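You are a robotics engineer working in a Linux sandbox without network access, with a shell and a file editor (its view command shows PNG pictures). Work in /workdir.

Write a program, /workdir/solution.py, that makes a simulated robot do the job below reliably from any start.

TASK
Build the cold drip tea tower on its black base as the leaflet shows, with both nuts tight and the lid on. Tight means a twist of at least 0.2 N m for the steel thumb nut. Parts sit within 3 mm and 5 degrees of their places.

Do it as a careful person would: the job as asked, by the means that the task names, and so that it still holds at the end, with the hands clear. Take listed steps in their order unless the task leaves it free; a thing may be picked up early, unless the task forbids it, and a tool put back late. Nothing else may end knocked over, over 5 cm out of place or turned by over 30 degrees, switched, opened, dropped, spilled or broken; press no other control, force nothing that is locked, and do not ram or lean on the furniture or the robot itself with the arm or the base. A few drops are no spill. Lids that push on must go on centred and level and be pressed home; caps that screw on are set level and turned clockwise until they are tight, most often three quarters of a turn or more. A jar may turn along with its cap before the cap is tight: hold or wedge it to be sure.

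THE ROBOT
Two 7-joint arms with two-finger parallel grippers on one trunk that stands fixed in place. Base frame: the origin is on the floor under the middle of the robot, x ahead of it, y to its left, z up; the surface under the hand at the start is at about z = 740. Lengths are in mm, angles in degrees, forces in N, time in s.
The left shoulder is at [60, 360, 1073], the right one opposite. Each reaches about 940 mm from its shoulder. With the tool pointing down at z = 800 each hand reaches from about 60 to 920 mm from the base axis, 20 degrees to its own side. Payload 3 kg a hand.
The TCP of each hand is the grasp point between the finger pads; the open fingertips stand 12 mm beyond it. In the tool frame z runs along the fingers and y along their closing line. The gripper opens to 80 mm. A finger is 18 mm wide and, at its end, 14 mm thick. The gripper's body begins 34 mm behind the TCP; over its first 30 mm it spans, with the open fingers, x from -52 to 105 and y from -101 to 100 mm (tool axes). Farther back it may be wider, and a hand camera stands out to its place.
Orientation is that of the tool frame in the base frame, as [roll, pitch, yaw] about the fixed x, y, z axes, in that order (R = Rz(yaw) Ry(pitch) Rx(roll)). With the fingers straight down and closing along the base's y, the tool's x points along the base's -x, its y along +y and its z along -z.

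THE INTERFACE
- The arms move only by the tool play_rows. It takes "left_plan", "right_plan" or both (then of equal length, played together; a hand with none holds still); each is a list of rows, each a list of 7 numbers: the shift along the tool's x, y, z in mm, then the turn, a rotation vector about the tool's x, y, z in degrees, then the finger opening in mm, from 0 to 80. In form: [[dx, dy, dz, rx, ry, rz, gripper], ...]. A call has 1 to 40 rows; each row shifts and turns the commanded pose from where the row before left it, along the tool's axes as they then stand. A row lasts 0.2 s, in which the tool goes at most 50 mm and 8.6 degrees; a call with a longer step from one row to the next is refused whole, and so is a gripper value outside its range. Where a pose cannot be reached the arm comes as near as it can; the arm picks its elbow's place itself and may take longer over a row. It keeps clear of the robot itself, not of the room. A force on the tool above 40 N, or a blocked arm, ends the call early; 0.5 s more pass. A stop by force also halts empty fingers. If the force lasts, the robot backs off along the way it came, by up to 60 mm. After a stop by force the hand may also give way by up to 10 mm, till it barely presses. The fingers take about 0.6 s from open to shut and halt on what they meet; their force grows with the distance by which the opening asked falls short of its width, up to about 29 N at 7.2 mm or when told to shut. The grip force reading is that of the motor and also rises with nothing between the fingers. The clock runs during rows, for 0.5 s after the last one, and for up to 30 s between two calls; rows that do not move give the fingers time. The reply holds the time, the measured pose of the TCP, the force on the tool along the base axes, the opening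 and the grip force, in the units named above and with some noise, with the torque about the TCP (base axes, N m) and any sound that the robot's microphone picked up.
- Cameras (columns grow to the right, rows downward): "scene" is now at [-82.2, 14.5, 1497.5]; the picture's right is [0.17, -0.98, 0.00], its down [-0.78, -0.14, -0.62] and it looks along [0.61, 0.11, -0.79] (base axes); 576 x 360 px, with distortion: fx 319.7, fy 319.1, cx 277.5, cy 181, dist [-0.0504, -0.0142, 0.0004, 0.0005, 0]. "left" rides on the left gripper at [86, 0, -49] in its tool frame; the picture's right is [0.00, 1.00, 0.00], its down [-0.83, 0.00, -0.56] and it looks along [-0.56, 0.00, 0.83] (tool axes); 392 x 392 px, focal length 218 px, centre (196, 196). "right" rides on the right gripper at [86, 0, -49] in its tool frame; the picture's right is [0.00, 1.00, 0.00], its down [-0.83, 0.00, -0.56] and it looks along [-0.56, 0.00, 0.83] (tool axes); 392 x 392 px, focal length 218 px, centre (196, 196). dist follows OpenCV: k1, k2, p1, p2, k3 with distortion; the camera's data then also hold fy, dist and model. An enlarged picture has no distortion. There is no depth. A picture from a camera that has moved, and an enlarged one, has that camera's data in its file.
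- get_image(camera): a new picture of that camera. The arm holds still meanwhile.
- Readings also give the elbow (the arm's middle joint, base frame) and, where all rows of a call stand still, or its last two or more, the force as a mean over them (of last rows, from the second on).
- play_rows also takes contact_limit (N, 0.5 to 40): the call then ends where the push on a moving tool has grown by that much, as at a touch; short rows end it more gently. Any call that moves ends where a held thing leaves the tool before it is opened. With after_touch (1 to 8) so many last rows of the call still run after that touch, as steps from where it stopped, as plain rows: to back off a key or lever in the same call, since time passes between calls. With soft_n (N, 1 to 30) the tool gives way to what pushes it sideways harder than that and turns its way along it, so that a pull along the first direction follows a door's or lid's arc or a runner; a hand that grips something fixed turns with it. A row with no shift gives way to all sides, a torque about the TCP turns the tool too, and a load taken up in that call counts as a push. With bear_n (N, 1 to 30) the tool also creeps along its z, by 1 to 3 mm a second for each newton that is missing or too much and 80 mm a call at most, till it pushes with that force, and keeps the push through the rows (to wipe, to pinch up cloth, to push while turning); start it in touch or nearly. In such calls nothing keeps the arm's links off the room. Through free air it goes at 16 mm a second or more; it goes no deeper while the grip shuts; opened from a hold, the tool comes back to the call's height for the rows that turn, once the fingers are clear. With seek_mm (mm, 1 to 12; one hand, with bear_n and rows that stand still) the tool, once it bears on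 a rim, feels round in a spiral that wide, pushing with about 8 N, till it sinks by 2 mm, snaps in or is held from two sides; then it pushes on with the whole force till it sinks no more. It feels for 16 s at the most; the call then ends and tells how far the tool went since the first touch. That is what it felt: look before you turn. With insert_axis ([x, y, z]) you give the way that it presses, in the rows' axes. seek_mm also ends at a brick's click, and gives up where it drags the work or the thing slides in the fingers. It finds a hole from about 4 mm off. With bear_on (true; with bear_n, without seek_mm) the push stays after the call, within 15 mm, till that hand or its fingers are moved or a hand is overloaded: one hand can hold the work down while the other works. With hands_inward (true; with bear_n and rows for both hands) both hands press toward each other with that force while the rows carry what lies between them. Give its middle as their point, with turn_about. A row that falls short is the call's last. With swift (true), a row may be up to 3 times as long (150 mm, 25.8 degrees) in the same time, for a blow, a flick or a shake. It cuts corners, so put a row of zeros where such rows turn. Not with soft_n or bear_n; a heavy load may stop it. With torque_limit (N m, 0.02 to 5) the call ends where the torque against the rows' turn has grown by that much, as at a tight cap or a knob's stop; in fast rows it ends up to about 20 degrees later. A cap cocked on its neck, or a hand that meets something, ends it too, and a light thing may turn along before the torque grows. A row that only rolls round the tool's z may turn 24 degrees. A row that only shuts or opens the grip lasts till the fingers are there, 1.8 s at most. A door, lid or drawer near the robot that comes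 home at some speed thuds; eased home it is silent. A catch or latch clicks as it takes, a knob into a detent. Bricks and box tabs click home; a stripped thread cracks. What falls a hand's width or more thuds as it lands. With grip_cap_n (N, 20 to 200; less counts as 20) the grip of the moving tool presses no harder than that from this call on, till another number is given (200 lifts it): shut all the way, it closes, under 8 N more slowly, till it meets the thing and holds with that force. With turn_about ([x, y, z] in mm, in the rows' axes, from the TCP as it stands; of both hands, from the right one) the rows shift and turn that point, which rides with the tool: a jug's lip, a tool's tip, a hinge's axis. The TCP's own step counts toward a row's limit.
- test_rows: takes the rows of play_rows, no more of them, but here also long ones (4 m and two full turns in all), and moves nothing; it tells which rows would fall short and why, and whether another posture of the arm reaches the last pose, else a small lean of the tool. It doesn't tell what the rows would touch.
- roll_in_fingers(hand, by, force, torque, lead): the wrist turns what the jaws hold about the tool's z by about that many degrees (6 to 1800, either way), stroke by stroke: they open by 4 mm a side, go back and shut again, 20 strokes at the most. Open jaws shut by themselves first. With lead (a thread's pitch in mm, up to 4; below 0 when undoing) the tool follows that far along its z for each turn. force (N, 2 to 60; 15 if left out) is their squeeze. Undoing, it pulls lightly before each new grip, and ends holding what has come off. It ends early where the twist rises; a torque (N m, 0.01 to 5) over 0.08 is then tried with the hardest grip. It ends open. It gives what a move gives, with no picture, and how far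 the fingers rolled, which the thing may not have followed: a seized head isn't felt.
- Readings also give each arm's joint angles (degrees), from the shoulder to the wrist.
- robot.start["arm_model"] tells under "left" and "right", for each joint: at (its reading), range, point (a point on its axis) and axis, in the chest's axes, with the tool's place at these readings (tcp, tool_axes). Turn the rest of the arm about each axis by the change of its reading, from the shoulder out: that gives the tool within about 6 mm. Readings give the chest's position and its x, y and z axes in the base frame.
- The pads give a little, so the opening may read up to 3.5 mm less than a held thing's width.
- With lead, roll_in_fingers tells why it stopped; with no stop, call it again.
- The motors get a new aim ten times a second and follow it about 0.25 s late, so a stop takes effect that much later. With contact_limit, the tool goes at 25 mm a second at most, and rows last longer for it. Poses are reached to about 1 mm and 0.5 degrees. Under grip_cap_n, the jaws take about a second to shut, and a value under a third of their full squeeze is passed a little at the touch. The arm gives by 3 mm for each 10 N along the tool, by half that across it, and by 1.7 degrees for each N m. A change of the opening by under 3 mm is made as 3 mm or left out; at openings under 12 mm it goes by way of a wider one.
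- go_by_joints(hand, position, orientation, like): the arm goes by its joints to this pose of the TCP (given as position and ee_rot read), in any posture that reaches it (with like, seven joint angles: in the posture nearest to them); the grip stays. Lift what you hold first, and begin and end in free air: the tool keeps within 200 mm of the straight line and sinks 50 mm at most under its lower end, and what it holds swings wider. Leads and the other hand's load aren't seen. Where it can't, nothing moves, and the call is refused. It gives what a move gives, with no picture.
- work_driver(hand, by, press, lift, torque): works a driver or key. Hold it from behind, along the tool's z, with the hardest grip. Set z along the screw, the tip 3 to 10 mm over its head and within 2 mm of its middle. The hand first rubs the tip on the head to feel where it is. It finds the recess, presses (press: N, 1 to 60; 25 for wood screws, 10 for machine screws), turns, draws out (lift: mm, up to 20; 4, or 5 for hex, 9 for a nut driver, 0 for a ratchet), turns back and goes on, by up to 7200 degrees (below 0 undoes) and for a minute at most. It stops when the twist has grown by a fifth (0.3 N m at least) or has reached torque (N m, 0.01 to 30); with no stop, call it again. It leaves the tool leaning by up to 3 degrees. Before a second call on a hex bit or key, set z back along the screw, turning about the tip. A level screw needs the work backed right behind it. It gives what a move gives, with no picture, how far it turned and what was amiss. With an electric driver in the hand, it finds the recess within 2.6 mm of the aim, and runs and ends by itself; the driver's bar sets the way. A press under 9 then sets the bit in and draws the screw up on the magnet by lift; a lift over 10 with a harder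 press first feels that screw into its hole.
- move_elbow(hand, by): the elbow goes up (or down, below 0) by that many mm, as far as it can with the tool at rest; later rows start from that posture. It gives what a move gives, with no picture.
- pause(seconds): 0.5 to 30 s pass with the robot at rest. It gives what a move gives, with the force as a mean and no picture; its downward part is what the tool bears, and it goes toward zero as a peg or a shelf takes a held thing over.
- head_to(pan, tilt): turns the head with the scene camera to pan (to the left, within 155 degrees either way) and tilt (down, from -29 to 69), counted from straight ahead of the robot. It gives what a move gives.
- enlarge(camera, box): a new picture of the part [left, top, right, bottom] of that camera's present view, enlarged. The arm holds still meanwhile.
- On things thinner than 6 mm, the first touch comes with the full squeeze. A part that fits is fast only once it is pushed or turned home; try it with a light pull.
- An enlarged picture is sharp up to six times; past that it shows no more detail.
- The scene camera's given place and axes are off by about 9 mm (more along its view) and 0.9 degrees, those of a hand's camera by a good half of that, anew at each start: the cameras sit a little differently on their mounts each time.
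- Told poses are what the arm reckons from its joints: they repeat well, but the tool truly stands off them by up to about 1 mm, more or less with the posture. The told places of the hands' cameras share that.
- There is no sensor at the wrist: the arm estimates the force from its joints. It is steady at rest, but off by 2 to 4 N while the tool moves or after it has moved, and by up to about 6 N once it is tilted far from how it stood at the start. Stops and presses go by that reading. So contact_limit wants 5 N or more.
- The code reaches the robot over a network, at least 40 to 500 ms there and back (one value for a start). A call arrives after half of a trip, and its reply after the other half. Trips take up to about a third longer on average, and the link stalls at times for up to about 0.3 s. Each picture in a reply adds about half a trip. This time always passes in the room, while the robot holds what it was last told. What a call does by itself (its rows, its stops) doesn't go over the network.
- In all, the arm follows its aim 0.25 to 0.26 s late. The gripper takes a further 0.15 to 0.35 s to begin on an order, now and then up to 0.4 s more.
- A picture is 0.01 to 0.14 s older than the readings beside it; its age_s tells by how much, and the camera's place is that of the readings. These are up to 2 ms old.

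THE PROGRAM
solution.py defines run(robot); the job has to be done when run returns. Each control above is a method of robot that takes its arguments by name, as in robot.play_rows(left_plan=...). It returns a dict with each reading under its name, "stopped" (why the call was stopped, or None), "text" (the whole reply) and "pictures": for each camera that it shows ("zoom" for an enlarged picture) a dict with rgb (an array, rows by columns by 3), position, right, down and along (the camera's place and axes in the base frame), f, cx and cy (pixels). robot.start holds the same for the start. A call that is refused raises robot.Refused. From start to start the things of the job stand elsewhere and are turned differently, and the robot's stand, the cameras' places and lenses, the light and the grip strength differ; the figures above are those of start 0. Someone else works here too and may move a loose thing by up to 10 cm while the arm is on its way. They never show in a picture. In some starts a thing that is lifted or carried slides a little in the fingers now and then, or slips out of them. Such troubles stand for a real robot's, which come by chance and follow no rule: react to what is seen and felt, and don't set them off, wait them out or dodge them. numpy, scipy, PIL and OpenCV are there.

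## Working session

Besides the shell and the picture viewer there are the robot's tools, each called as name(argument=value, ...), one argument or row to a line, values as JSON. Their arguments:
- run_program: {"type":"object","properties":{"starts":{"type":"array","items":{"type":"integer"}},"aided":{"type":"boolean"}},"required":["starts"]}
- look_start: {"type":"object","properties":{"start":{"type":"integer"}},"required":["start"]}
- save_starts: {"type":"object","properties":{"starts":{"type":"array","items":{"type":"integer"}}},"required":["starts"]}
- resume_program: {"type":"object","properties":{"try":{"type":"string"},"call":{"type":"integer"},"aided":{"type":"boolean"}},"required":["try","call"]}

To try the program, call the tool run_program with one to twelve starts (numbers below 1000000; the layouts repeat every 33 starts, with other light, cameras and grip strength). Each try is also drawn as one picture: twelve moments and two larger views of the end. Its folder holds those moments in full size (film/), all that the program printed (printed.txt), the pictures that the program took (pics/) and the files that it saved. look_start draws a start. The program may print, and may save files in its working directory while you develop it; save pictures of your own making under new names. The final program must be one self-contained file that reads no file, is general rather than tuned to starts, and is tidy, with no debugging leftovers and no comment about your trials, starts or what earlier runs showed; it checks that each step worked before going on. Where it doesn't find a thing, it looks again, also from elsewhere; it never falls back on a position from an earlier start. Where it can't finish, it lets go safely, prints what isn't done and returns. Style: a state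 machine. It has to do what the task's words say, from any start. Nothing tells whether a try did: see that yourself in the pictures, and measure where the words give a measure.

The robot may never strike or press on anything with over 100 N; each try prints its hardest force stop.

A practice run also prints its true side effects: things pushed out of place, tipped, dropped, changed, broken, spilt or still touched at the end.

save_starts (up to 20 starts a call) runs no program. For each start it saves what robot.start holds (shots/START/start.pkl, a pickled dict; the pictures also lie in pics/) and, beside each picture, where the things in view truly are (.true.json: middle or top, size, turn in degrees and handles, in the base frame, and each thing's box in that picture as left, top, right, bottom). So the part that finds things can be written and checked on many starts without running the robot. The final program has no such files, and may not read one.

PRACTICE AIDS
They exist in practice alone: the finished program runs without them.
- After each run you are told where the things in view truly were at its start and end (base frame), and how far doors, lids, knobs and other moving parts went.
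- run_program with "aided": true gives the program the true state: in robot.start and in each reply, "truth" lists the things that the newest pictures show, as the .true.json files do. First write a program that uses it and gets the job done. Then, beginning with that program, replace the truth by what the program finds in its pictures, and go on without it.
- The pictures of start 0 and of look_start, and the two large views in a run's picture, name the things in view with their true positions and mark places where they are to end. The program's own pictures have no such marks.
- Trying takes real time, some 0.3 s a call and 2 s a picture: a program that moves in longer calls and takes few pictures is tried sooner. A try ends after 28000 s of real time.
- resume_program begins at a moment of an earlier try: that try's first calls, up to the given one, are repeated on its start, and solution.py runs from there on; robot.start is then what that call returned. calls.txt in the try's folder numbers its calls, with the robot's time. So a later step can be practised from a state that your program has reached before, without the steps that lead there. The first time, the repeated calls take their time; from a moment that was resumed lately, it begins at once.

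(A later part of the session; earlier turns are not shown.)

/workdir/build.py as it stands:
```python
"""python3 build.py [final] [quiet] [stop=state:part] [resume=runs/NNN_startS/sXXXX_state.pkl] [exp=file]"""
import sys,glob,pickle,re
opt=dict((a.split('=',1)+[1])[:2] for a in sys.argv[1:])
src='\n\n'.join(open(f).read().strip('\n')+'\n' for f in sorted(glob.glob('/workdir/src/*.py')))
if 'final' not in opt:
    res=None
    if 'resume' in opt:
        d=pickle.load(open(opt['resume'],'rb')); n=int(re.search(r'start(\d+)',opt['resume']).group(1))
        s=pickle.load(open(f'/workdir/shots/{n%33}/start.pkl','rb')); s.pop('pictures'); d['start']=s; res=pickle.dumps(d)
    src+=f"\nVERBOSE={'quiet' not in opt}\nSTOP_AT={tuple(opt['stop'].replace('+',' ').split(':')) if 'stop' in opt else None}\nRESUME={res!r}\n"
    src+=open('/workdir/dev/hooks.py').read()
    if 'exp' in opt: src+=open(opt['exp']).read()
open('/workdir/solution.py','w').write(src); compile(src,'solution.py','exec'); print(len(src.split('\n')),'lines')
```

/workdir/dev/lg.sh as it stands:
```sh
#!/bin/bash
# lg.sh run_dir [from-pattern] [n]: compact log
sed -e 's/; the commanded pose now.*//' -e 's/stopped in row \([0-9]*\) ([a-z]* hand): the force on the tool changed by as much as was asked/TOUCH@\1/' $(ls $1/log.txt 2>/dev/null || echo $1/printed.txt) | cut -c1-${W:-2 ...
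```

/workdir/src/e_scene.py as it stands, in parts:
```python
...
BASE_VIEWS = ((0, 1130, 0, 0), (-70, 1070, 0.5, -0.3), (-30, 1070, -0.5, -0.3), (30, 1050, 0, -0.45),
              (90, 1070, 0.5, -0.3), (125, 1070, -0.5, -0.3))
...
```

```bash
cd /workdir
W=190 dev/lg.sh runs/011_start10 | awk '/STATE carry pale/{f=1} f{print} /STATE check pale/{exit}' | grep -v 'rows2 ' | cut -c1-200 | head -75
```

```text
[ 524.7 c209] STATE carry pale shelf cpu 45 pics 80
[ 532.6 c210]     rows35 l [437.9, 174.0, 1001.5] [179.8, 0.0, -133.0] F [0.3, -0.2, -0.6] M [0.07, 0.18, 0.1] w 12.7 j3 125.9  
[ 532.6 c211]   held pale shelf q 0.63 foot [ 0.4  21.7  13.53] moved [ 0.22  1.23 -0.56] turn [-0.75  0.34 -0.06] | truth-est [-1.28  0.49  0.02] yaw -133.0 tilt 0
[ 532.6 c211]   measure base q 0.76 col 0.98 [476.03 140.03 739.55] yaw 47.21 lean 0.05 moved [ 0.71  0.83 -0.06] | truth-est [0.03 0.06 0.45] yaw -133.0 tilt 0
[ 532.6 c211] STATE insert pale shelf cpu 46 pics 81
[ 536.0 c212]     rows9 l [491.7, 125.6, 987.9] [-179.4, 0.2, -132.9] F [-1.8, 0.3, -1.0] M [-0.1, -0.06, 0.22] w 12.7 j3 114.1  
[ 537.0 c213]     rows1 l [491.8, 125.7, 984.5] [-179.3, 0.3, -132.9] F [-0.3, -0.5, 0.1] M [0.07, 0.26, 0.18] w 12.7 j3 113.6  
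[ 537.0 c214]   held pale shelf q 0.68 foot [ 0.47 21.79 13.53] moved [ 0.07  0.09 -0.  ] turn [ 0.18  0.04 -0.25] | truth-est [-0.67  0.81  0.16] yaw -133.0 tilt 1
[ 539.0 c215]     rows3 l [491.6, 125.6, 981.4] [-179.7, 0.6, -133.5] F [-0.5, 0.2, -0.2] M [-0.17, 0.15, 0.23] w 12.7 j3 113.1  
[ 544.1 c217]     rows26 l [493.1, 125.5, 963.5] [-179.3, 0.2, -132.9] F [-0.8, -0.9, -0.4] M [-0.02, 0.16, 0.16] w 12.7 j3 110.1 TOUCH@15
[ 544.1 c217]   sink False foot 210.2 entry 224.0 seat 196.0 off [ 0.75 -0.75] F [-0.8, -0.9, -0.4]
[ 546.4 c218]     rows7 l [492.2, 125.2, 984.0] [-179.3, 0.2, -132.9] F [-1.0, -0.3, -1.5] M [-0.06, 0.2, -0.02] w 12.7 j3 112.2  
[ 546.4 c219]   held pale shelf q 0.74 foot [ 0.49 22.12 13.4 ] moved [ 0.03  0.33 -0.13] turn [-0.18  0.1  -0.07] | truth-est [0.13 0.09 0.72] yaw -133.0 tilt 0
[ 548.4 c220]     rows3 l [492.0, 124.4, 981.0] [-179.6, 0.6, -133.5] F [-0.1, -0.3, -0.6] M [-0.06, 0.3, 0.08] w 12.7 j3 111.8  
[ 554.5 c223]     rows25 l [492.8, 125.2, 963.3] [-179.3, 0.2, -133.4] F [-0.6, -1.2, -0.3] M [0.03, 0.14, 0.12] w 12.7 j3 108.6 TOUCH@14
[ 554.5 c223]   sink False foot 210.1 entry 224.0 seat 196.0 off [ 0.49 -0.39] F [-0.6, -1.2, -0.3]
[ 556.5 c224]     rows6 l [492.7, 124.8, 980.3] [-179.3, 0.2, -133.5] F [-1.8, 0.7, -2.3] M [-0.18, -0.05, 0.06] w 12.7 j3 110.6  
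[ 565.2 c229]     rows25 l [493.3, 124.8, 963.0] [-179.6, 0.4, -133.3] F [-1.5, -0.5, 0.7] M [-0.03, 0.03, 0.27] w 12.7 j3 107.3 TOUCH@14
[ 565.2 c229]   sink False foot 209.9 entry 224.0 seat 196.0 off [ 0.55 -0.96] F [-1.5, -0.5, 0.7]
[ 567.2 c230]     rows6 l [492.8, 125.0, 980.1] [-179.5, 0.3, -133.4] F [-0.8, -0.3, -1.5] M [0.01, 0.09, -0.01] w 12.7 j3 109.4  
[ 575.2 c234]     rows25 l [492.1, 125.3, 957.1] [-179.6, 0.0, -133.1] F [-0.2, -0.6, 0.7] M [0.02, -0.06, 0.15] w 12.7 j3 105.0 TOUCH@17
[ 575.2 c234]   sink False foot 204.0 entry 224.0 seat 196.0 off [-0.08  0.26] F [-0.2, -0.6, 0.7]
[ 577.4 c235]     rows7 l [491.7, 125.2, 980.2] [-179.3, 0.4, -133.1] F [-0.2, -0.2, -0.6] M [-0.05, 0.0, 0.12] w 12.7 j3 108.8  
[ 583.5 c238]     rows24 l [493.2, 124.1, 962.5] [-179.6, 0.3, -133.2] F [-1.8, 0.1, -0.4] M [-0.03, 0.05, 0.03] w 12.7 j3 103.5 TOUCH@14
[ 583.5 c238]   sink False foot 209.4 entry 224.0 seat 196.0 off [-0.1  -1.36] F [-1.8, 0.1, -0.4]
[ 585.6 c239]     rows6 l [492.7, 124.1, 980.0] [-179.6, 0.2, -133.3] F [-1.1, -1.1, -1.5] M [0.0, 0.05, 0.05] w 12.7 j3 106.9  
[ 590.6 c241]     rows25 l [492.4, 125.7, 962.4] [-179.2, 0.0, -133.1] F [-0.2, -1.6, 1.0] M [-0.19, 0.13, 0.07] w 12.7 j3 102.6 TOUCH@15
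[ 590.6 c241]   sink False foot 209.1 entry 224.0 seat 196.0 off [0.42 0.21] F [-0.2, -1.6, 1.0]
[ 592.6 c242]     rows6 l [492.7, 125.8, 981.0] [-179.5, 0.6, -133.5] F [-0.2, 0.2, -0.4] M [-0.13, 0.15, 0.04] w 12.7 j3 106.9  
[ 597.9 c244]     rows24 l [492.4, 124.8, 957.0] [-179.2, 0.1, -133.4] F [2.1, 0.0, -1.8] M [-0.07, 0.14, 0.17] w 12.7 j3 99.7 TOUCH@16
[ 597.9 c244]   sink False foot 203.7 entry 224.0 seat 196.0 off [-0.1 -0.4] F [2.1, 0.0, -1.8]
[ 600.1 c245]     rows7 l [492.1, 124.8, 981.2] [-179.3, 0.4, -133.2] F [-0.8, 0.8, -0.9] M [0.01, 0.14, 0.07] w 12.7 j3 106.3  
[ 606.0 c248]     rows25 l [493.8, 124.6, 967.7] [-179.6, 0.6, -133.2] F [-1.6, -0.2, -0.3] M [0.01, -0.1, 0.01] w 12.7 j3 101.3 TOUCH@12
[ 606.0 c248]   sink False foot 214.6 entry 224.0 seat 196.0 off [ 0.75 -1.46] F [-1.6, -0.2, -0.3]
[ 607.8 c249]     rows5 l [493.6, 124.8, 979.9] [-179.3, 0.3, -133.2] F [-0.4, -0.8, -0.7] M [0.05, 0.14, 0.06] w 12.7 j3 104.9  
[ 611.2 c251]     rows25 l [492.4, 126.2, 976.0] [-179.3, 0.3, -133.3] F [-0.3, -2.4, 0.6] M [0.03, 0.06, 0.07] w 12.7 j3 104.6 TOUCH@7
[ 611.2 c251]   sink False foot 222.8 entry 224.0 seat 196.0 off [0.95 0.58] F [-0.3, -2.4, 0.6]
[ 612.7 c252]     rows3 l [493.1, 127.0, 980.9] [-179.3, 0.2, -133.2] F [-1.6, -0.3, -2.1] M [0.04, 0.1, 0.16] w 12.7 j3 105.6  
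[ 614.1 c253]     rows3 l [490.7, 125.5, 980.2] [-179.6, 0.7, -133.3] F [-0.1, -0.2, -1.5] M [-0.09, 0.4, 0.11] w 12.7 j3 106.1  
[ 617.1 c254]     rows25 l [491.0, 125.4, 972.4] [-179.6, 0.3, -133.5] F [0.0, -0.2, -1.3] M [-0.01, 0.12, 0.08] w 12.7 j3 103.5 TOUCH@11
[ 617.1 c254]   sink False foot 219.3 entry 224.0 seat 196.0 off [-0.51  1.14] F [0.0, -0.2, -1.3]
[ 618.6 c255]     rows3 l [490.8, 125.5, 980.2] [-179.6, 0.2, -133.5] F [-0.1, 0.9, -2.1] M [-0.18, 0.15, 0.11] w 12.7 j3 105.5  
[ 627.0 c260]     rows25 l [491.5, 122.9, 967.5] [-179.3, 0.6, -133.2] F [0.6, 2.4, -2.2] M [-0.01, -0.12, 0.16] w 12.7 j3 101.4 TOUCH@12
[ 627.0 c260]   sink False foot 214.3 entry 224.0 seat 196.0 off [-2.06 -1.  ] F [0.6, 2.4, -2.2]
[ 628.9 c261]     rows5 l [490.4, 121.3, 981.3] [-179.3, 0.4, -133.1] F [-1.5, -0.2, -1.5] M [-0.01, 0.08, 0.11] w 12.7 j3 105.4  
[ 630.3 c262]     rows3 l [492.8, 123.7, 980.2] [-179.3, 0.4, -133.1] F [-0.4, -0.6, -0.1] M [0.01, 0.14, 0.01] w 12.7 j3 104.5  
[ 633.9 c264]     rows24 l [493.1, 124.3, 975.7] [-179.5, 0.2, -133.4] F [-0.1, 0.2, 1.0] M [-0.18, 0.19, 0.23] w 12.7 j3 102.6 TOUCH@7
[ 633.9 c264]   sink False foot 222.6 entry 224.0 seat 196.0 off [ 0.05 -1.18] F [-0.1, 0.2, 1.0]
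[ 635.3 c265]     rows3 l [493.4, 124.4, 980.4] [-179.5, 0.2, -133.4] F [-0.8, -0.7, -1.6] M [-0.07, 0.06, 0.18] w 12.7 j3 103.9  
[ 641.3 c269]     rows25 l [493.6, 126.6, 976.3] [-179.5, 0.1, -133.5] F [-1.0, 0.3, -0.3] M [0.02, 0.06, 0.2] w 12.7 j3 103.0 TOUCH@7
[ 641.3 c269]   sink False foot 223.2 entry 224.0 seat 196.0 off [2.09 0.02] F [-1.0, 0.3, -0.3]
[ 650.0 c275]     rows25 l [491.2, 126.7, 976.4] [-179.5, 0.4, -133.3] F [-1.0, -0.6, 1.2] M [-0.11, 0.22, 0.01] w 12.7 j3 104.0 TOUCH@8
[ 650.0 c275]   sink False foot 223.3 entry 224.0 seat 196.0 off [0.53 1.85] F [-1.0, -0.6, 1.2]
[ 658.0 c280]     rows25 l [490.8, 124.6, 972.9] [-179.5, 0.1, -133.4] F [0.2, 0.1, -1.4] M [0.04, 0.1, 0.07] w 12.7 j3 102.4 TOUCH@11
[ 658.0 c280]   sink False foot 219.8 entry 224.0 seat 196.0 off [-1.32  0.72] F [0.2, 0.1, -1.4]
[ 659.7 c281]     rows3 l [490.9, 124.5, 980.3] [-179.8, 0.4, -133.4] F [-0.1, 0.5, -2.0] M [-0.16, 0.16, 0.09] w 12.7 j3 104.4  
pale shelf, insert: the part does not go in
[ 659.7 c281] STATE recover pale shelf cpu 46 pics 83
[ 661.5 c282]     rows5 l [490.4, 124.3, 1001.9] [-179.8, 0.4, -133.4] F [-0.6, -0.2, -1.9] M [-0.05, 0.07, 0.03] w 12.7 j3 109.0  
[ 661.5 c282] STATE carry pale shelf cpu 46 pics 83
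[ 663.6 c283]     rows6 l [435.5, 178.0, 1001.3] [-179.4, 0.6, -133.3] F [0.0, -0.6, -0.3] M [0.03, 0.06, 0.1] w 12.7 j3 122.9  
[ 663.6 c284]   held pale shelf q 0.54 foot [ 1.26 22.9  13.14] moved [ 0.76  0.78 -0.25] turn [-0.15  0.2   0.37] | truth-est [0.83 0.33 0.96] yaw -134.0 tilt 4
[ 663.6 c284]   measure base q 0.76 col 0.91 [475.83 139.6  739.56] yaw 47.01 lean 0.06 moved [-0.2  -0.43  0.  ] | truth-est [ 0.24 -0.5   0.44] yaw -133.0 tilt 0
[ 663.6 c284] STATE insert pale shelf cpu 46 pics 84
[ 667.0 c285]     rows9 l [493.4, 124.1, 989.7] [-179.2, 0.8, -132.8] F [-0.7, 0.2, -1.5] M [-0.07, 0.1, 0.15] w 12.7 j3 106.5  
[ 668.2 c287]   held pale shelf q 0.91 foot [ 0.36 22.8  12.87] moved [-0.89 -0.11 -0.28] turn [0.6  4.06 0.37] | truth-est [ 0.43 -0.25  0.2 ] yaw -133.0 tilt 4
[ 670.2 c288]     rows3 l [492.0, 123.1, 980.3] [-179.8, 4.3, -132.9] F [-1.2, -0.4, -0.5] M [0.15, 0.09, 0.11] w 12.7 j3 106.5  
[ 676.2 c289]     rows26 l [492.8, 123.8, 948.1] [-179.8, 4.3, -132.8] F [-1.3, -0.3, 0.2] M [0.1, 0.08, 0.0] w 12.7 j3 100.0 TOUCH@26
[ 676.2 c289]   sink True foot 195.6 entry 224.0 seat 196.0 off [ 0.75 -0.41] F [-1.3, -0.3, 0.2]
[ 676.2 c289] STATE release pale shelf cpu 46 pics 85
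[ 678.0 c290]     rows1 l [491.8, 123.5, 948.0] [-179.8, 4.3, -132.8] F [-1.0, -0.2, -0.4] M [0.04, 0.04, 0.1] w 21.7 j3 99.6  
[ 680.3 c291]     rows7 l [492.0, 123.3, 998.2] [-179.8, 4.3, -132.8] F [-0.2, -0.3, -1.1] M [0.07, 0.13, -0.01] w 21.7 j3 109.5  
[ 680.3 c291] STATE check pale shelf cpu 46 pics 85
```

```bash
cd /workdir && W=190 dev/lg.sh runs/011_start11 | awk '/STATE carry dark/{f=1} f{print} /STATE recover sieve/{exit}' | grep -vE 'STATE|choose' | awk '/held|sink|adjust|TOUCH|measure (base|dark|green|sieve)/' | cut -c1-200; grep 'out of reach' runs/011_start7/printed.txt | cut -c130-420 | head -2
```

```text
[ 208.1 c84]   held dark shelf q 0.84 foot [  0.16 -23.83  13.94] moved [ 0.08 -1.13 -0.12] turn [-0.1  -0.17 -0.12] | truth-est [0.21 0.78 0.46] yaw 121.0 tilt 0
[ 208.1 c84]   measure base q 0.80 col 0.80 [496.   152.61 739.64] yaw 121.47 lean 0.01 moved [-0.2   0.67 -0.34] | truth-est [-0.    0.42  0.36] yaw -58.0 tilt 0
[ 213.6 c87]   held dark shelf q 0.88 foot [  0.2  -23.84  13.93] moved [ 0.04 -0.01 -0.01] turn [-0.15  0.03  0.01] | truth-est [ 0.48  0.3  -0.  ] yaw 121.0 tilt 0
[ 227.9 c92]     rows7 l [516.3, 165.4, 857.3] [-179.8, -0.1, 121.2] F [1.5, -0.6, 0.5] M [-0.11, -0.09, 0.06] w 9.6 j3 115.6 TOUCH@5
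[ 227.9 c92]   sink True foot 103.8 entry 196.0 seat 104.0 off [ 0.67 -0.12] F [1.5, -0.6, 0.5]
[ 233.5 c95]   measure dark shelf q 0.95 col 0.98 [495.71 152.91 842.99] yaw 121.32 lean 0.01 moved [-0.3   0.33 -0.65] | truth-est [0.29 1.09 1.01] yaw 121.0 tilt 0
[ 242.9 c98]   measure green glass q 0.59 col 0.91 [853.13  92.18 739.43] yaw 0.00 lean 0.00 moved [-0.03 -1.41 -0.51] | truth-est [-0.13  0.82  0.57] yaw -17.0 tilt 0
[ 247.3 c101]   measure green glass q 0.68 col 0.89 [854.39  91.16 739.09] yaw -0.00 lean 0.02 moved [ 1.26 -1.02 -0.34] | truth-est [-1.38  1.84  0.91] yaw -17.0 tilt 0
[ 252.3 c104]   measure green glass q 0.84 col 0.81 [855.05  91.32 739.93] yaw -0.00 lean 0.02 moved [0.66 0.15 0.84] | truth-est [-2.03  1.68  0.07] yaw -17.0 tilt 0
[ 257.2 c108]   held green glass q 0.82 foot [32.45  0.24 55.14] moved [ 0.39  0.19 -0.11] turn [ 0.04 -0.35 -0.06] | truth-est [-1.4   1.36  0.42] yaw -17.0 tilt 0
[ 268.0 c110]   held green glass q 0.87 foot [32.4   0.06 55.22] moved [-0.04 -0.18  0.08] turn [-0.05  0.03  0.06] | truth-est [ 3.13 -0.74  0.34] yaw 173.0 tilt 1
[ 275.3 c112]     rows27 l [525.3, -69.0, 804.2] [-179.7, 29.8, -20.1] F [1.8, -0.5, 1.2] M [0.15, -0.01, 0.1] w 50.5 j3 143.4 TOUCH@25
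[ 278.7 c115]   measure green glass q 0.61 col 0.90 [527.65 -69.22 739.3 ] yaw -170.19 lean 0.00 moved [ 1.63 -0.2  -0.7 ] | truth-est [1.35 0.22 0.7 ] yaw 173.0 tilt 0
[ 284.6 c118]   measure green glass q 0.76 col 0.78 [527.87 -69.58 739.17] yaw -170.19 lean 0.00 moved [ 0.22 -0.36 -0.13] | truth-est [1.14 0.58 0.83] yaw 173.0 tilt 0
[ 289.0 c121]   measure green glass q 0.85 col 0.89 [528.28 -69.91 739.75] yaw -170.19 lean 0.02 moved [ 0.41 -0.34  0.59] | truth-est [0.73 0.93 0.25] yaw 173.0 tilt 0
[ 292.8 c123]   measure green glass q 0.80 col 0.93 [528.3  -69.6  739.61] yaw -170.19 lean 0.03 moved [ 0.02  0.31 -0.14] | truth-est [0.72 0.62 0.39] yaw 173.0 tilt 0
[ 304.4 c127]   held green glass q 0.64 foot [ 0.58  0.3  63.99] moved [0.06 0.19 0.21] turn [ 0.06  0.09 -0.  ] | truth-est [ 0.41 -0.07  0.29] yaw -56.0 tilt 0
[ 304.4 c127]   measure dark shelf q 0.78 col 0.99 [495.47 153.64 843.34] yaw 121.17 lean 0.01 moved [-0.24  0.73 -0.3 ] | truth-est [0.53 0.36 0.66] yaw 121.0 tilt 0
[ 312.4 c130]   held green glass q 0.84 foot [-0.59  0.58 63.84] moved [-1.18  0.28 -0.15] turn [-0.16 -0.73  0.  ] | truth-est [-0.29  0.72 -0.27] yaw -56.0 tilt 0
[ 312.4 c130]   adjust dark shelf [495.61 153.46 843.13] yaw 121.32 lean 0.01 moved [ 0.14 -0.18 -0.21]
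[ 319.5 c132]     rows24 l [495.2, 153.0, 899.7] [-179.6, -0.2, 161.7] F [1.1, -1.4, 1.3] M [0.2, 0.12, -0.23] w 51.5 j3 95.6 TOUCH@24
[ 319.5 c132]   sink True foot -7.3 entry 14.0 seat -8.0 off [-0.37  0.25] F [1.1, -1.4, 1.3]
[ 323.7 c135]   measure green glass q 0.96 col 0.81 [494.59 153.03 835.32] yaw -38.68 lean 0.03 moved [-1.02 -0.43  0.19] | truth-est [ 0.43 -0.02  0.68] yaw -56.0 tilt 0
[ 329.0 c138]   measure sieve q 0.80 col 0.92 [421.75  -4.   740.5 ] yaw 0.00 lean 0.01 moved [ 0.03 -0.09  0.04] | truth-est [ 0.25  0.   -0.5 ] yaw -136.0 tilt 0
[ 333.4 c141]   measure sieve q 0.91 col 0.92 [422.51  -4.12 739.54] yaw 0.00 lean 0.04 moved [ 0.76 -0.11 -0.96] | truth-est [-0.49  0.12  0.46] yaw -136.0 tilt 0
[ 337.4 c143]   measure sieve q 0.95 col 0.69 [423.12  -3.97 738.89] yaw -0.00 lean 0.07 moved [ 0.61  0.15 -0.65] | truth-est [-1.08 -0.02  1.11] yaw -136.0 tilt 0
[ 349.6 c149]   held sieve q 0.80 foot [ 0.34  0.13 59.15] moved [ 0.25 -0.   -0.66] turn [ 0.17 -0.6   0.  ] | truth-est [0.56 1.87 0.55] yaw 126.0 tilt 1
[ 349.6 c149]   measure green glass q 0.76 col 0.63 [494.76 152.81 834.92] yaw -38.68 lean 0.03 moved [ 0.18 -0.22 -0.21] | truth-est [0.25 0.2  1.08] yaw -56.0 tilt 0
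[ 355.0 c152]   held sieve q 0.91 foot [ 0.4   0.14 59.16] moved [0.06 0.01 0.  ] turn [0.08 0.09 0.  ] | truth-est [0.75 1.65 0.66] yaw 126.0 tilt 1
[ 355.0 c152]   adjust green glass [494.69 152.62 835.32] yaw -38.68 lean 0.03 moved [-0.07 -0.19  0.39]
[ 365.4 c157]   sink True foot 29.6 entry 76.0 seat 26.0 off [-0.27  0.54] F [1.8, -1.3, 1.4]
[ 369.3 c160]   measure sieve q 0.92 col 0.00 [492.26 152.89 863.3 ] yaw -98.68 lean 0.03 moved [-2.43  0.29  1.98] | truth-est [-0.25  0.12 -0.3 ] yaw 127.0 tilt 0
'right hand out of reach, approached as far as the arm can: row 11 (row 11: the arm would meet the other arm; short by 17.0 mm and 3.0 degrees)']
```

```bash
cd /workdir; ls; wc -l src/*.py dev/*.py build.py
```

```text
build.py
dev
pics
runs
shots
solution.py
src
start0
truth_all.txt
v
   110 src/a_geometry.py
   273 src/b_shapes.py
   394 src/c_vision.py
   251 src/d_arm.py
   270 src/e_scene.py
   346 src/f_task.py
   111 dev/ba.py
    38 dev/ba2.py
    28 dev/ba3.py
    41 dev/col.py
    42 dev/e1.py
    17 dev/e2.py
    23 dev/e3.py
    43 dev/e4.py
    62 dev/h.py
   137 dev/hooks.py
    53 dev/lib.py
    12 dev/mont.py
    19 dev/rect.py
    10 dev/t1.py
    15 dev/t2.py
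    20 dev/t3.py
    35 dev/t4.py
    25 dev/t5.py
    20 dev/t6.py
    29 dev/t7.py
    12 dev/t8.py
    48 dev/t9.py
    13 build.py
  2497 total
## Measured geometry (mm, z from part foot; table z=740 in all starts)
base: plate 180x120x24; ring ro34 ri29 top z=32(31.5); posts at +-64: r9 to z104, r7 to z196, r4 to 224 (thread 210-222, tip flat r3)
dark shelf 164x58x14 centre hole r19, post holes r8; pale: centre r16, post holes r4.75; nut 12-gon R13 z4..16, collar r8, hole r4.25
blue: spigot r15 z0..~22, body r29/26 to 92; green: spigot r18 z0..~23, body r26/23 to 76; flask r28 to z46, cone to r18 at 60, neck to 66 (inner 15)
sieve disc r22 z0..4, stem r3, knob r7 z40..58 (top flat r5); lid plug r25 z0..7, disc r29.5 z7..11, knob r9 to 32 (flat r7)
Hand cam mount error up to 10mm/1deg -> self-calibrate on base (dev/ba.py prototype; residual ~0.2mm). Picture's told pose differs from tool reading*nominal mount by a
 per-hand const base-frame offset (~1mm, 0.15deg); tool reading is the truer one. enlarge: cx continuous coords (pixel centre +0.5). get_image/enlarge return no readings.
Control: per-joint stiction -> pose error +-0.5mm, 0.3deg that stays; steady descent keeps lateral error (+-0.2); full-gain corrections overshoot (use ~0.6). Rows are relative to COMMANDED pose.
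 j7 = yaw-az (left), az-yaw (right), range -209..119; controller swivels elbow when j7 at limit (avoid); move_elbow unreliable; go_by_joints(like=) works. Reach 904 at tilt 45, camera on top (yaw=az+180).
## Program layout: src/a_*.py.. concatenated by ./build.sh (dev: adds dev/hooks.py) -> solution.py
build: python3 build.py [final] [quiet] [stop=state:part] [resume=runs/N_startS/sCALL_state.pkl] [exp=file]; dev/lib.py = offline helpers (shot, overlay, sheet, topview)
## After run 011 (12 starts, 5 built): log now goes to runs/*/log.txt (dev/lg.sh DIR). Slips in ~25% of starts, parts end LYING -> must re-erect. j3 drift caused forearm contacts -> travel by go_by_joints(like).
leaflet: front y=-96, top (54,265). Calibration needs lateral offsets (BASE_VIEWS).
```

```bash
cd /workdir; cat src/a_geometry.py src/b_shapes.py
```

```text
"""Builds the cold drip tea tower in the order of its leaflet.

The job is a state machine (class Builder).  Parts are found by colour, measured by fitting
their outlines to the hand cameras' pictures, and moved along paths that are checked against a
model of both the arm and the things on the table.  Lengths are in mm, angles in degrees.
"""
import enum
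import functools
import itertools
from collections import Counter, namedtuple

import cv2
import numpy as np
from scipy.spatial.transform import Rotation

TABLE = 740.0
UP = np.array([0.0, 0.0, 1.0])


class Trouble(Exception):
    """A step did not work as it should."""


# ---------------------------------------------------------------------------------------------
# Poses: 4 x 4 matrices
# ---------------------------------------------------------------------------------------------

def rotation(vector):
    return Rotation.from_rotvec(vector, degrees=True).as_matrix()


def rotation_vector(matrix):
    return Rotation.from_matrix(matrix).as_rotvec(degrees=True)


def pose_of(position, axes):
    pose = np.zeros(np.shape(position)[:-1] + (4, 4))
    pose[..., :3, :3], pose[..., :3, 3], pose[..., 3, 3] = axes, position, 1
    return pose


def frame(position=(0, 0, 0), yaw=0.0, pitch=0.0, roll=0.0):
    return pose_of(position, Rotation.from_euler("xyz", [roll, pitch, yaw], degrees=True).as_matrix())


def inverse(pose):
    return pose_of(-pose[:3, :3].T @ pose[:3, 3], pose[:3, :3].T)


def apply(pose, points):
    return np.asarray(points) @ pose[:3, :3].T + pose[:3, 3]


def shifted(pose, offset):
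    return pose_of(pose[..., :3, 3] + offset, pose[..., :3, :3])


def motion(six):
    """The pose made of a shift (the first three numbers) and a rotation vector."""
    return pose_of(six[:3], rotation(six[3:]))


def length(vectors):
    return np.linalg.norm(vectors, axis=-1)


def unit(vectors):
    return vectors / np.maximum(length(vectors), 1e-9)[..., None]


def bearing(vector):
    return float(np.degrees(np.arctan2(vector[1], vector[0])))


def wrapped(angle, period=360.0):
    return (angle + period / 2) % period - period / 2


def lean(pose):
    """The angle between a pose's z axis and the vertical."""
    return float(np.degrees(np.arccos(np.clip(pose[2, 2], -1, 1))))


def apart(first, second):
    """The distance and the angle between two poses."""
    between = inverse(first) @ second
    return float(length(between[:3, 3])), float(length(rotation_vector(between[:3, :3])))


def upright(pose):
    return frame(pose[:3, 3], bearing(pose[:3, 0]))


def span(reach, step):
    count = int(reach / step)
    return np.arange(-count, count + 1) * step


def grid(*axes):
    return np.stack(np.meshgrid(*axes, indexing="ij"), -1).reshape(-1, len(axes)).astype(float)


POINTING_DOWN = frame(pitch=180)


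def tool_pose(position, yaw, tilt=0.0):
    """Fingers down, with the camera looking towards yaw; tilt leans the fingers that way."""
    return frame(position, yaw, -tilt) @ POINTING_DOWN


# ---------------------------------------------------------------------------------------------
# Shapes: what the things look like and how much room they take
# ---------------------------------------------------------------------------------------------

def circle(x, radius, z, spacing):
    """Points and tangents of a level circle around (x, 0, z)."""
    count = max(12, int(2 * np.pi * radius / spacing))
    angle = (np.arange(count) + 0.5) * 2 * np.pi / count
    radial = np.stack([np.cos(angle), np.sin(angle), 0 * angle], 1)
    return radial * radius + [x, 0, z], np.cross(UP, radial)


def segment(start, end, spacing):
    start, end = np.array(start, float), np.array(end, float)
    count = max(2, int(length(end - start) / spacing))
    share = (np.arange(count)[:, None] + 0.5) / count
    return start + share * (end - start), np.tile(unit(end - start), (count, 1))


def disc(outer, z, inner=0.0, x=0.0):
    points = grid(span(outer, 1.5), span(outer, 1.5), [z])
    radius = length(points[:, :2])
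    return points[(radius >= inner) & (radius <= outer)] + [x, 0, 0]


def oblong(half_x, half_y, z, rim=None, hole=0.0):
    points = grid(span(half_x, 2.0), span(half_y, 2.0), [z])
    keep = length(points[:, :2]) >= hole
    if rim:
        keep &= (abs(points[:, 0]) > half_x - rim) | (abs(points[:, 1]) > half_y - rim)
    return points[keep]


class Shape:
    """Upright cylinders and boxes, the edges that they show, and patches of colour."""

    def __init__(self, symmetry=None, spacing=2.0):
        self.symmetry = symmetry    # the turn about z that leaves it alike; None if it is round
        self.spacing = spacing
        self.edges, self.walls, self.cylinders, self.boxes, self.patches = [], [], [], [], []

    def rim(self, radius, z, x=0.0):
        self.edges.append(circle(x, radius, z, self.spacing))
        return self

    def polygon(self, corners):
        for start, end in zip(corners, np.roll(corners, 1, axis=0)):
            self.edges.append(segment(start, end, self.spacing))
        return self

    def turned(self, profile, x=0.0):
        """Adds a body of revolution, given as (radius, z) from the foot up."""
        for radius, z in profile:
            self.rim(radius, z, x)
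        for (r0, z0), (r1, z1) in zip(profile, profile[1:]):
            if z1 > z0:
                self.walls.append((x, r0, z0, r1, z1))
                steps = int(abs(r1 - r0) / 2.5) + 1
                radii, levels = np.linspace(r0, r1, steps + 1), np.linspace(z0, z1, steps + 1)
                self.cylinders += [(x, min(radii[i:i + 2]), levels[i], levels[i + 1]) for i in range(steps)]
        return self

    def cylinder(self, radius, low, high):
        self.cylinders.append((0.0, radius, low, high))
        return self

    def box(self, low, high, edges=False):
        self.boxes.append((np.minimum(low, high).astype(float), np.maximum(low, high).astype(float)))
        if edges:
            for z in (low[2], high[2]):
                self.polygon([(low[0], low[1], z), (high[0], low[1], z), (high[0], high[1], z),
                              (low[0], high[1], z)])
        return self

    def patch(self, colour, points, weight):
        """Says that these points have a colour or, with a weight below 0, that they lack it."""
        self.patches.append((colour, points, weight))
        return self

    def hides(self, eye, points, margin=-0.1):
        """Which of the points lie behind the shape as seen from the eye."""
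        ray = eye - points
        ray[abs(ray) < 1e-6] = 1e-6
        hidden = np.zeros(len(points), bool)
        for low, high in self.boxes:
            a, b = (low - margin - points) / ray, (high + margin - points) / ray
            hidden |= np.maximum(np.minimum(a, b).max(1), 0) < np.minimum(np.maximum(a, b).min(1), 1)
        for x, radius, low, high in self.cylinders:
            a, b = (low - margin - points[:, 2]) / ray[:, 2], (high + margin - points[:, 2]) / ray[:, 2]
            first, last = np.maximum(np.minimum(a, b), 0), np.minimum(np.maximum(a, b), 1)
            offset = points[:, :2] - [x, 0]
            nearest = np.clip(-(offset * ray[:, :2]).sum(1) / (ray[:, :2] ** 2).sum(1), first, last)
            hidden |= (first < last) & (length(offset + nearest[:, None] * ray[:, :2]) < radius + margin)
        return hidden

    def outline(self, eye):
        """Points and tangents of the edges and flanks that the eye sees."""
        curves = list(self.edges)
        for x, r0, z0, r1, z1 in self.walls:
            offset = eye[:2] - [x, 0]
            cosine = (r0 + (r1 - r0) * (eye[2] - z0) / (z1 - z0)) / max(length(offset), 1e-6)
            if abs(cosine) < 1 and z1 - z0 > 3:
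                for angle in np.radians(bearing(offset)) + np.array([1, -1]) * np.arccos(cosine):
                    c, s = np.cos(angle), np.sin(angle)
                    curves.append(segment((x + r0 * c, r0 * s, z0), (x + r1 * c, r1 * s, z1), self.spacing))
        points, tangents = (np.vstack(part) for part in zip(*curves))
        seen = ~self.hides(eye, points)
        return points[seen], tangents[seen]

    def distance(self, points):
        """How far the points are from the shape; below 0 inside it."""
        best = np.full(points.shape[:-1], np.inf)
        for low, high in self.boxes:
            gap = np.maximum(low - points, points - high)
            best = np.minimum(best, length(np.maximum(gap, 0)) + np.minimum(gap.max(-1), 0))
        for x, radius, low, high in self.cylinders:
            side = np.hypot(points[..., 0] - x, points[..., 1]) - radius
            end = np.maximum(low - points[..., 2], points[..., 2] - high)
            best = np.minimum(best, np.hypot(np.maximum(side, 0), np.maximum(end, 0))
                              + np.minimum(np.maximum(side, end), 0))
        return best

    def hulls(self):
        """The corner points of each solid."""
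        return ([grid(*zip(low, high)) for low, high in self.boxes]
                + [np.vstack([circle(x, radius, z, 12.0)[0] for z in (low, high)])
                   for x, radius, low, high in self.cylinders])

    def corners(self):
        return np.vstack(self.hulls)

    def cloud(self):
        """Small spheres (x, y, z, radius) that stand for the shape as an obstacle."""
        spheres = []
        for low, high in self.boxes:
            axes = [np.linspace(a, b, int((b - a) / 22) + 2) for a, b in zip(low, high)]
            spheres.append(grid(axes[0], axes[1], [high[2]], [0]))
        for x, radius, low, high in self.cylinders:
            if radius < 10:
                spheres.append(grid([x], [0], np.arange(high - radius / 2, low - radius, -radius), [radius]))
            else:
                for z in np.arange(high, low, -20):
                    rim = circle(x, radius, z, 10.0)[0]
                    spheres.append(np.column_stack([rim, np.zeros(len(rim))]))
        return np.vstack(spheres)


POST_X = 64.0
PLATE_TOP, RING_TOP, LOWER_SHOULDER, UPPER_SHOULDER, POST_TOP = 24.0, 31.5, 104.0, 196.0, 224.0
SHELF_THICKNESS = 14.0
GREEN_SPIGOT, GREEN_FLOOR, GREEN_HEIGHT = 22.0, 26.0, 76.0
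BLUE_SPIGOT, BLUE_HEIGHT = 22.0, 92.0
LID_PLUG = 7.0


def base_shape(plate_edges):
    shape = Shape(180, 2.5).box((-90, -60, 0), (90, 60, PLATE_TOP), plate_edges)
    shape.rim(34, RING_TOP).rim(29, RING_TOP)
    for x in (-POST_X, POST_X):
        shape.turned([(9, PLATE_TOP), (9, LOWER_SHOULDER), (7, LOWER_SHOULDER), (7, UPPER_SHOULDER),
                      (4, UPPER_SHOULDER), (4, POST_TOP - 1.5), (3, POST_TOP)], x)
    around = oblong(112, 82, 12, rim=10)
    return (shape.patch("black", oblong(84, 54, PLATE_TOP, hole=38), 0.6)
            .patch("brass", disc(33, RING_TOP, 30), 0.4).patch("black", around, -0.5))


def shelf_shape(colour, middle_hole, post_hole):
    top = SHELF_THICKNESS
    shape = Shape(180, 2.5).box((-82, -29, 0), (82, 29, top), edges=True).rim(middle_hole, top)
    shape.rim(post_hole, top, -POST_X).rim(post_hole, top, POST_X)
    return (shape.patch(colour, oblong(79, 26, top, hole=middle_hole + 3), 1.0)
            .patch(colour, disc(middle_hole - 6, top), -0.25)
            .patch(colour, oblong(98, 45, top, rim=8), -0.7))


def glass_shape(colour, radius, spigot_radius, spigot, height):
    shape = Shape().turned([(spigot_radius, 0), (spigot_radius, spigot), (radius, spigot), (radius, height)])
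    return (shape.rim(radius - 3, height).patch(colour, disc(radius - 1, spigot), 0.5)
            .patch(colour, disc(radius - 1, height), 0.5)
            .patch(colour, disc(radius + 26, 50, radius + 16), -0.4))


def flask_shape():
    shape = Shape().turned([(28, 0), (28, 46), (18, 60), (18, 66)]).rim(15, 66)
    return (shape.patch("amber", disc(26, 2), 0.4).patch("amber", disc(26, 44), 0.4)
            .patch("amber", disc(17, 66), 0.2).patch("amber", disc(54, 30, 44), -0.5))


def sieve_shape():
    shape = Shape(spacing=1.5).turned([(22, 0), (22, 4), (3, 4), (3, 40), (7, 40), (7, 56), (5, 58)])
    return (shape.patch("steel", disc(21, 4), 0.8).patch("steel", disc(5, 58), 0.2)
            .patch("table", disc(36, 4, 27), 0.5))


def nut_shape():
    shape = Shape(30, 1.0).turned([(8, 0), (8, 4)]).cylinder(12.5, 4, 16).rim(4.25, 16)
    angle = np.radians(np.arange(0, 360, 30))
    for z in (4, 16):
        shape.polygon(np.stack([13 * np.cos(angle), 13 * np.sin(angle), 0 * angle + z], 1))
    return (shape.patch("steel", disc(12, 16, 6), 0.7).patch("hole", disc(3, 16), 0.4)
            .patch("table", disc(28, 10, 20), 0.4))


def lid_shape():
    shape = Shape(spacing=1.5).turned([(25, 0), (25, LID_PLUG), (29.5, LID_PLUG), (29.5, 11)])
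    shape.turned([(9, 14), (9, 29), (7, 32)]).cylinder(15, 11, 13)
    return (shape.patch("walnut", disc(27, 11), 1.0).patch("walnut", disc(46, 11, 36), -1.0)
            .patch("table", disc(46, 11, 36), 0.3))


def leaflet_shape():
    """A board that leans back from its front edge, and the stand behind it."""
    def front(z):
        return -96 + z * 150 / 265

    def across(z, xs):
        return grid(xs, front(z) + span(6, 3.0), [z])

    shape = Shape(360, 12.0).polygon([(-210, -96, 0), (210, -96, 0), (210, 54, 265), (-210, 54, 265)])
    for z in np.arange(1, 13) * 265 / 12:
        shape.box((-210, front(z), z - 22), (210, front(z) + (60 if z < 200 else 3), z))
    for z in (20, 95, 170, 245):
        shape.patch("paper", across(z, span(204, 3.0)), 0.25).patch("table", across(z, span(204, 3.0)), -0.25)
        shape.patch("paper", across(z, np.r_[-240:-222:3, 222:240:3]), -0.1)
    return (shape.patch("table", across(0, span(204, 3.0)) - [0, 20, 0], 0.3)
            .patch("paper", across(295, span(204, 3.0)), -0.3))


ROUGH_BASE = base_shape(plate_edges=True)
SHAPES = {
    "base": base_shape(plate_edges=False),
    "leaflet": leaflet_shape(),
    "flask": flask_shape(),
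    "dark shelf": shelf_shape("walnut", 19, 8),
    "green glass": glass_shape("green", 26, 18, GREEN_SPIGOT, GREEN_HEIGHT),
    "sieve": sieve_shape(),
    "pale shelf": shelf_shape("pale", 16, 4.75),
    "first nut": nut_shape(),
    "second nut": nut_shape(),
    "blue glass": glass_shape("blue", 29, 15, BLUE_SPIGOT, BLUE_HEIGHT),
    "lid": lid_shape(),
}

HOUSING = Shape().box((-20, -103, -112), (20, 103, -34))
PALM = (Shape().box((-20, -103, -112), (20, 103, -34)).cylinder(32, -112, -90).cylinder(45, -170, -112)
        .box((-52, -17, -110), (-28, 17, -46))      # the box opposite the camera
        .box((73, -14, -88), (110, 14, -50))        # the camera
        .box((25, -6, -100), (80, 6, -74))          # its bracket
        .box((-28, -92, -160), (28, 92, -112)))     # the handle on the wrist, on either side


@functools.lru_cache(maxsize=None)
def finger_shape(opening):
    shape = Shape()
    for side in (-1, 1):
        for half_x, inner, outer, back, front in ((9, 0, 14.5, -6, 12), (10, 6, 21, -15, -6),
                                                  (10.5, 11, 27, -34, -15)):
            shape.box((-half_x, side * (opening / 2 + inner), back), (half_x, side * (opening / 2 + outer), front))
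    return shape


Body = namedtuple("Body", "shape pose")


def cloud_of(bodies):
    clouds = [np.column_stack([apply(body.pose, body.shape.cloud[:, :3]), body.shape.cloud[:, 3]])
              for body in bodies]
    return np.vstack(clouds + [np.zeros((0, 4))])
```

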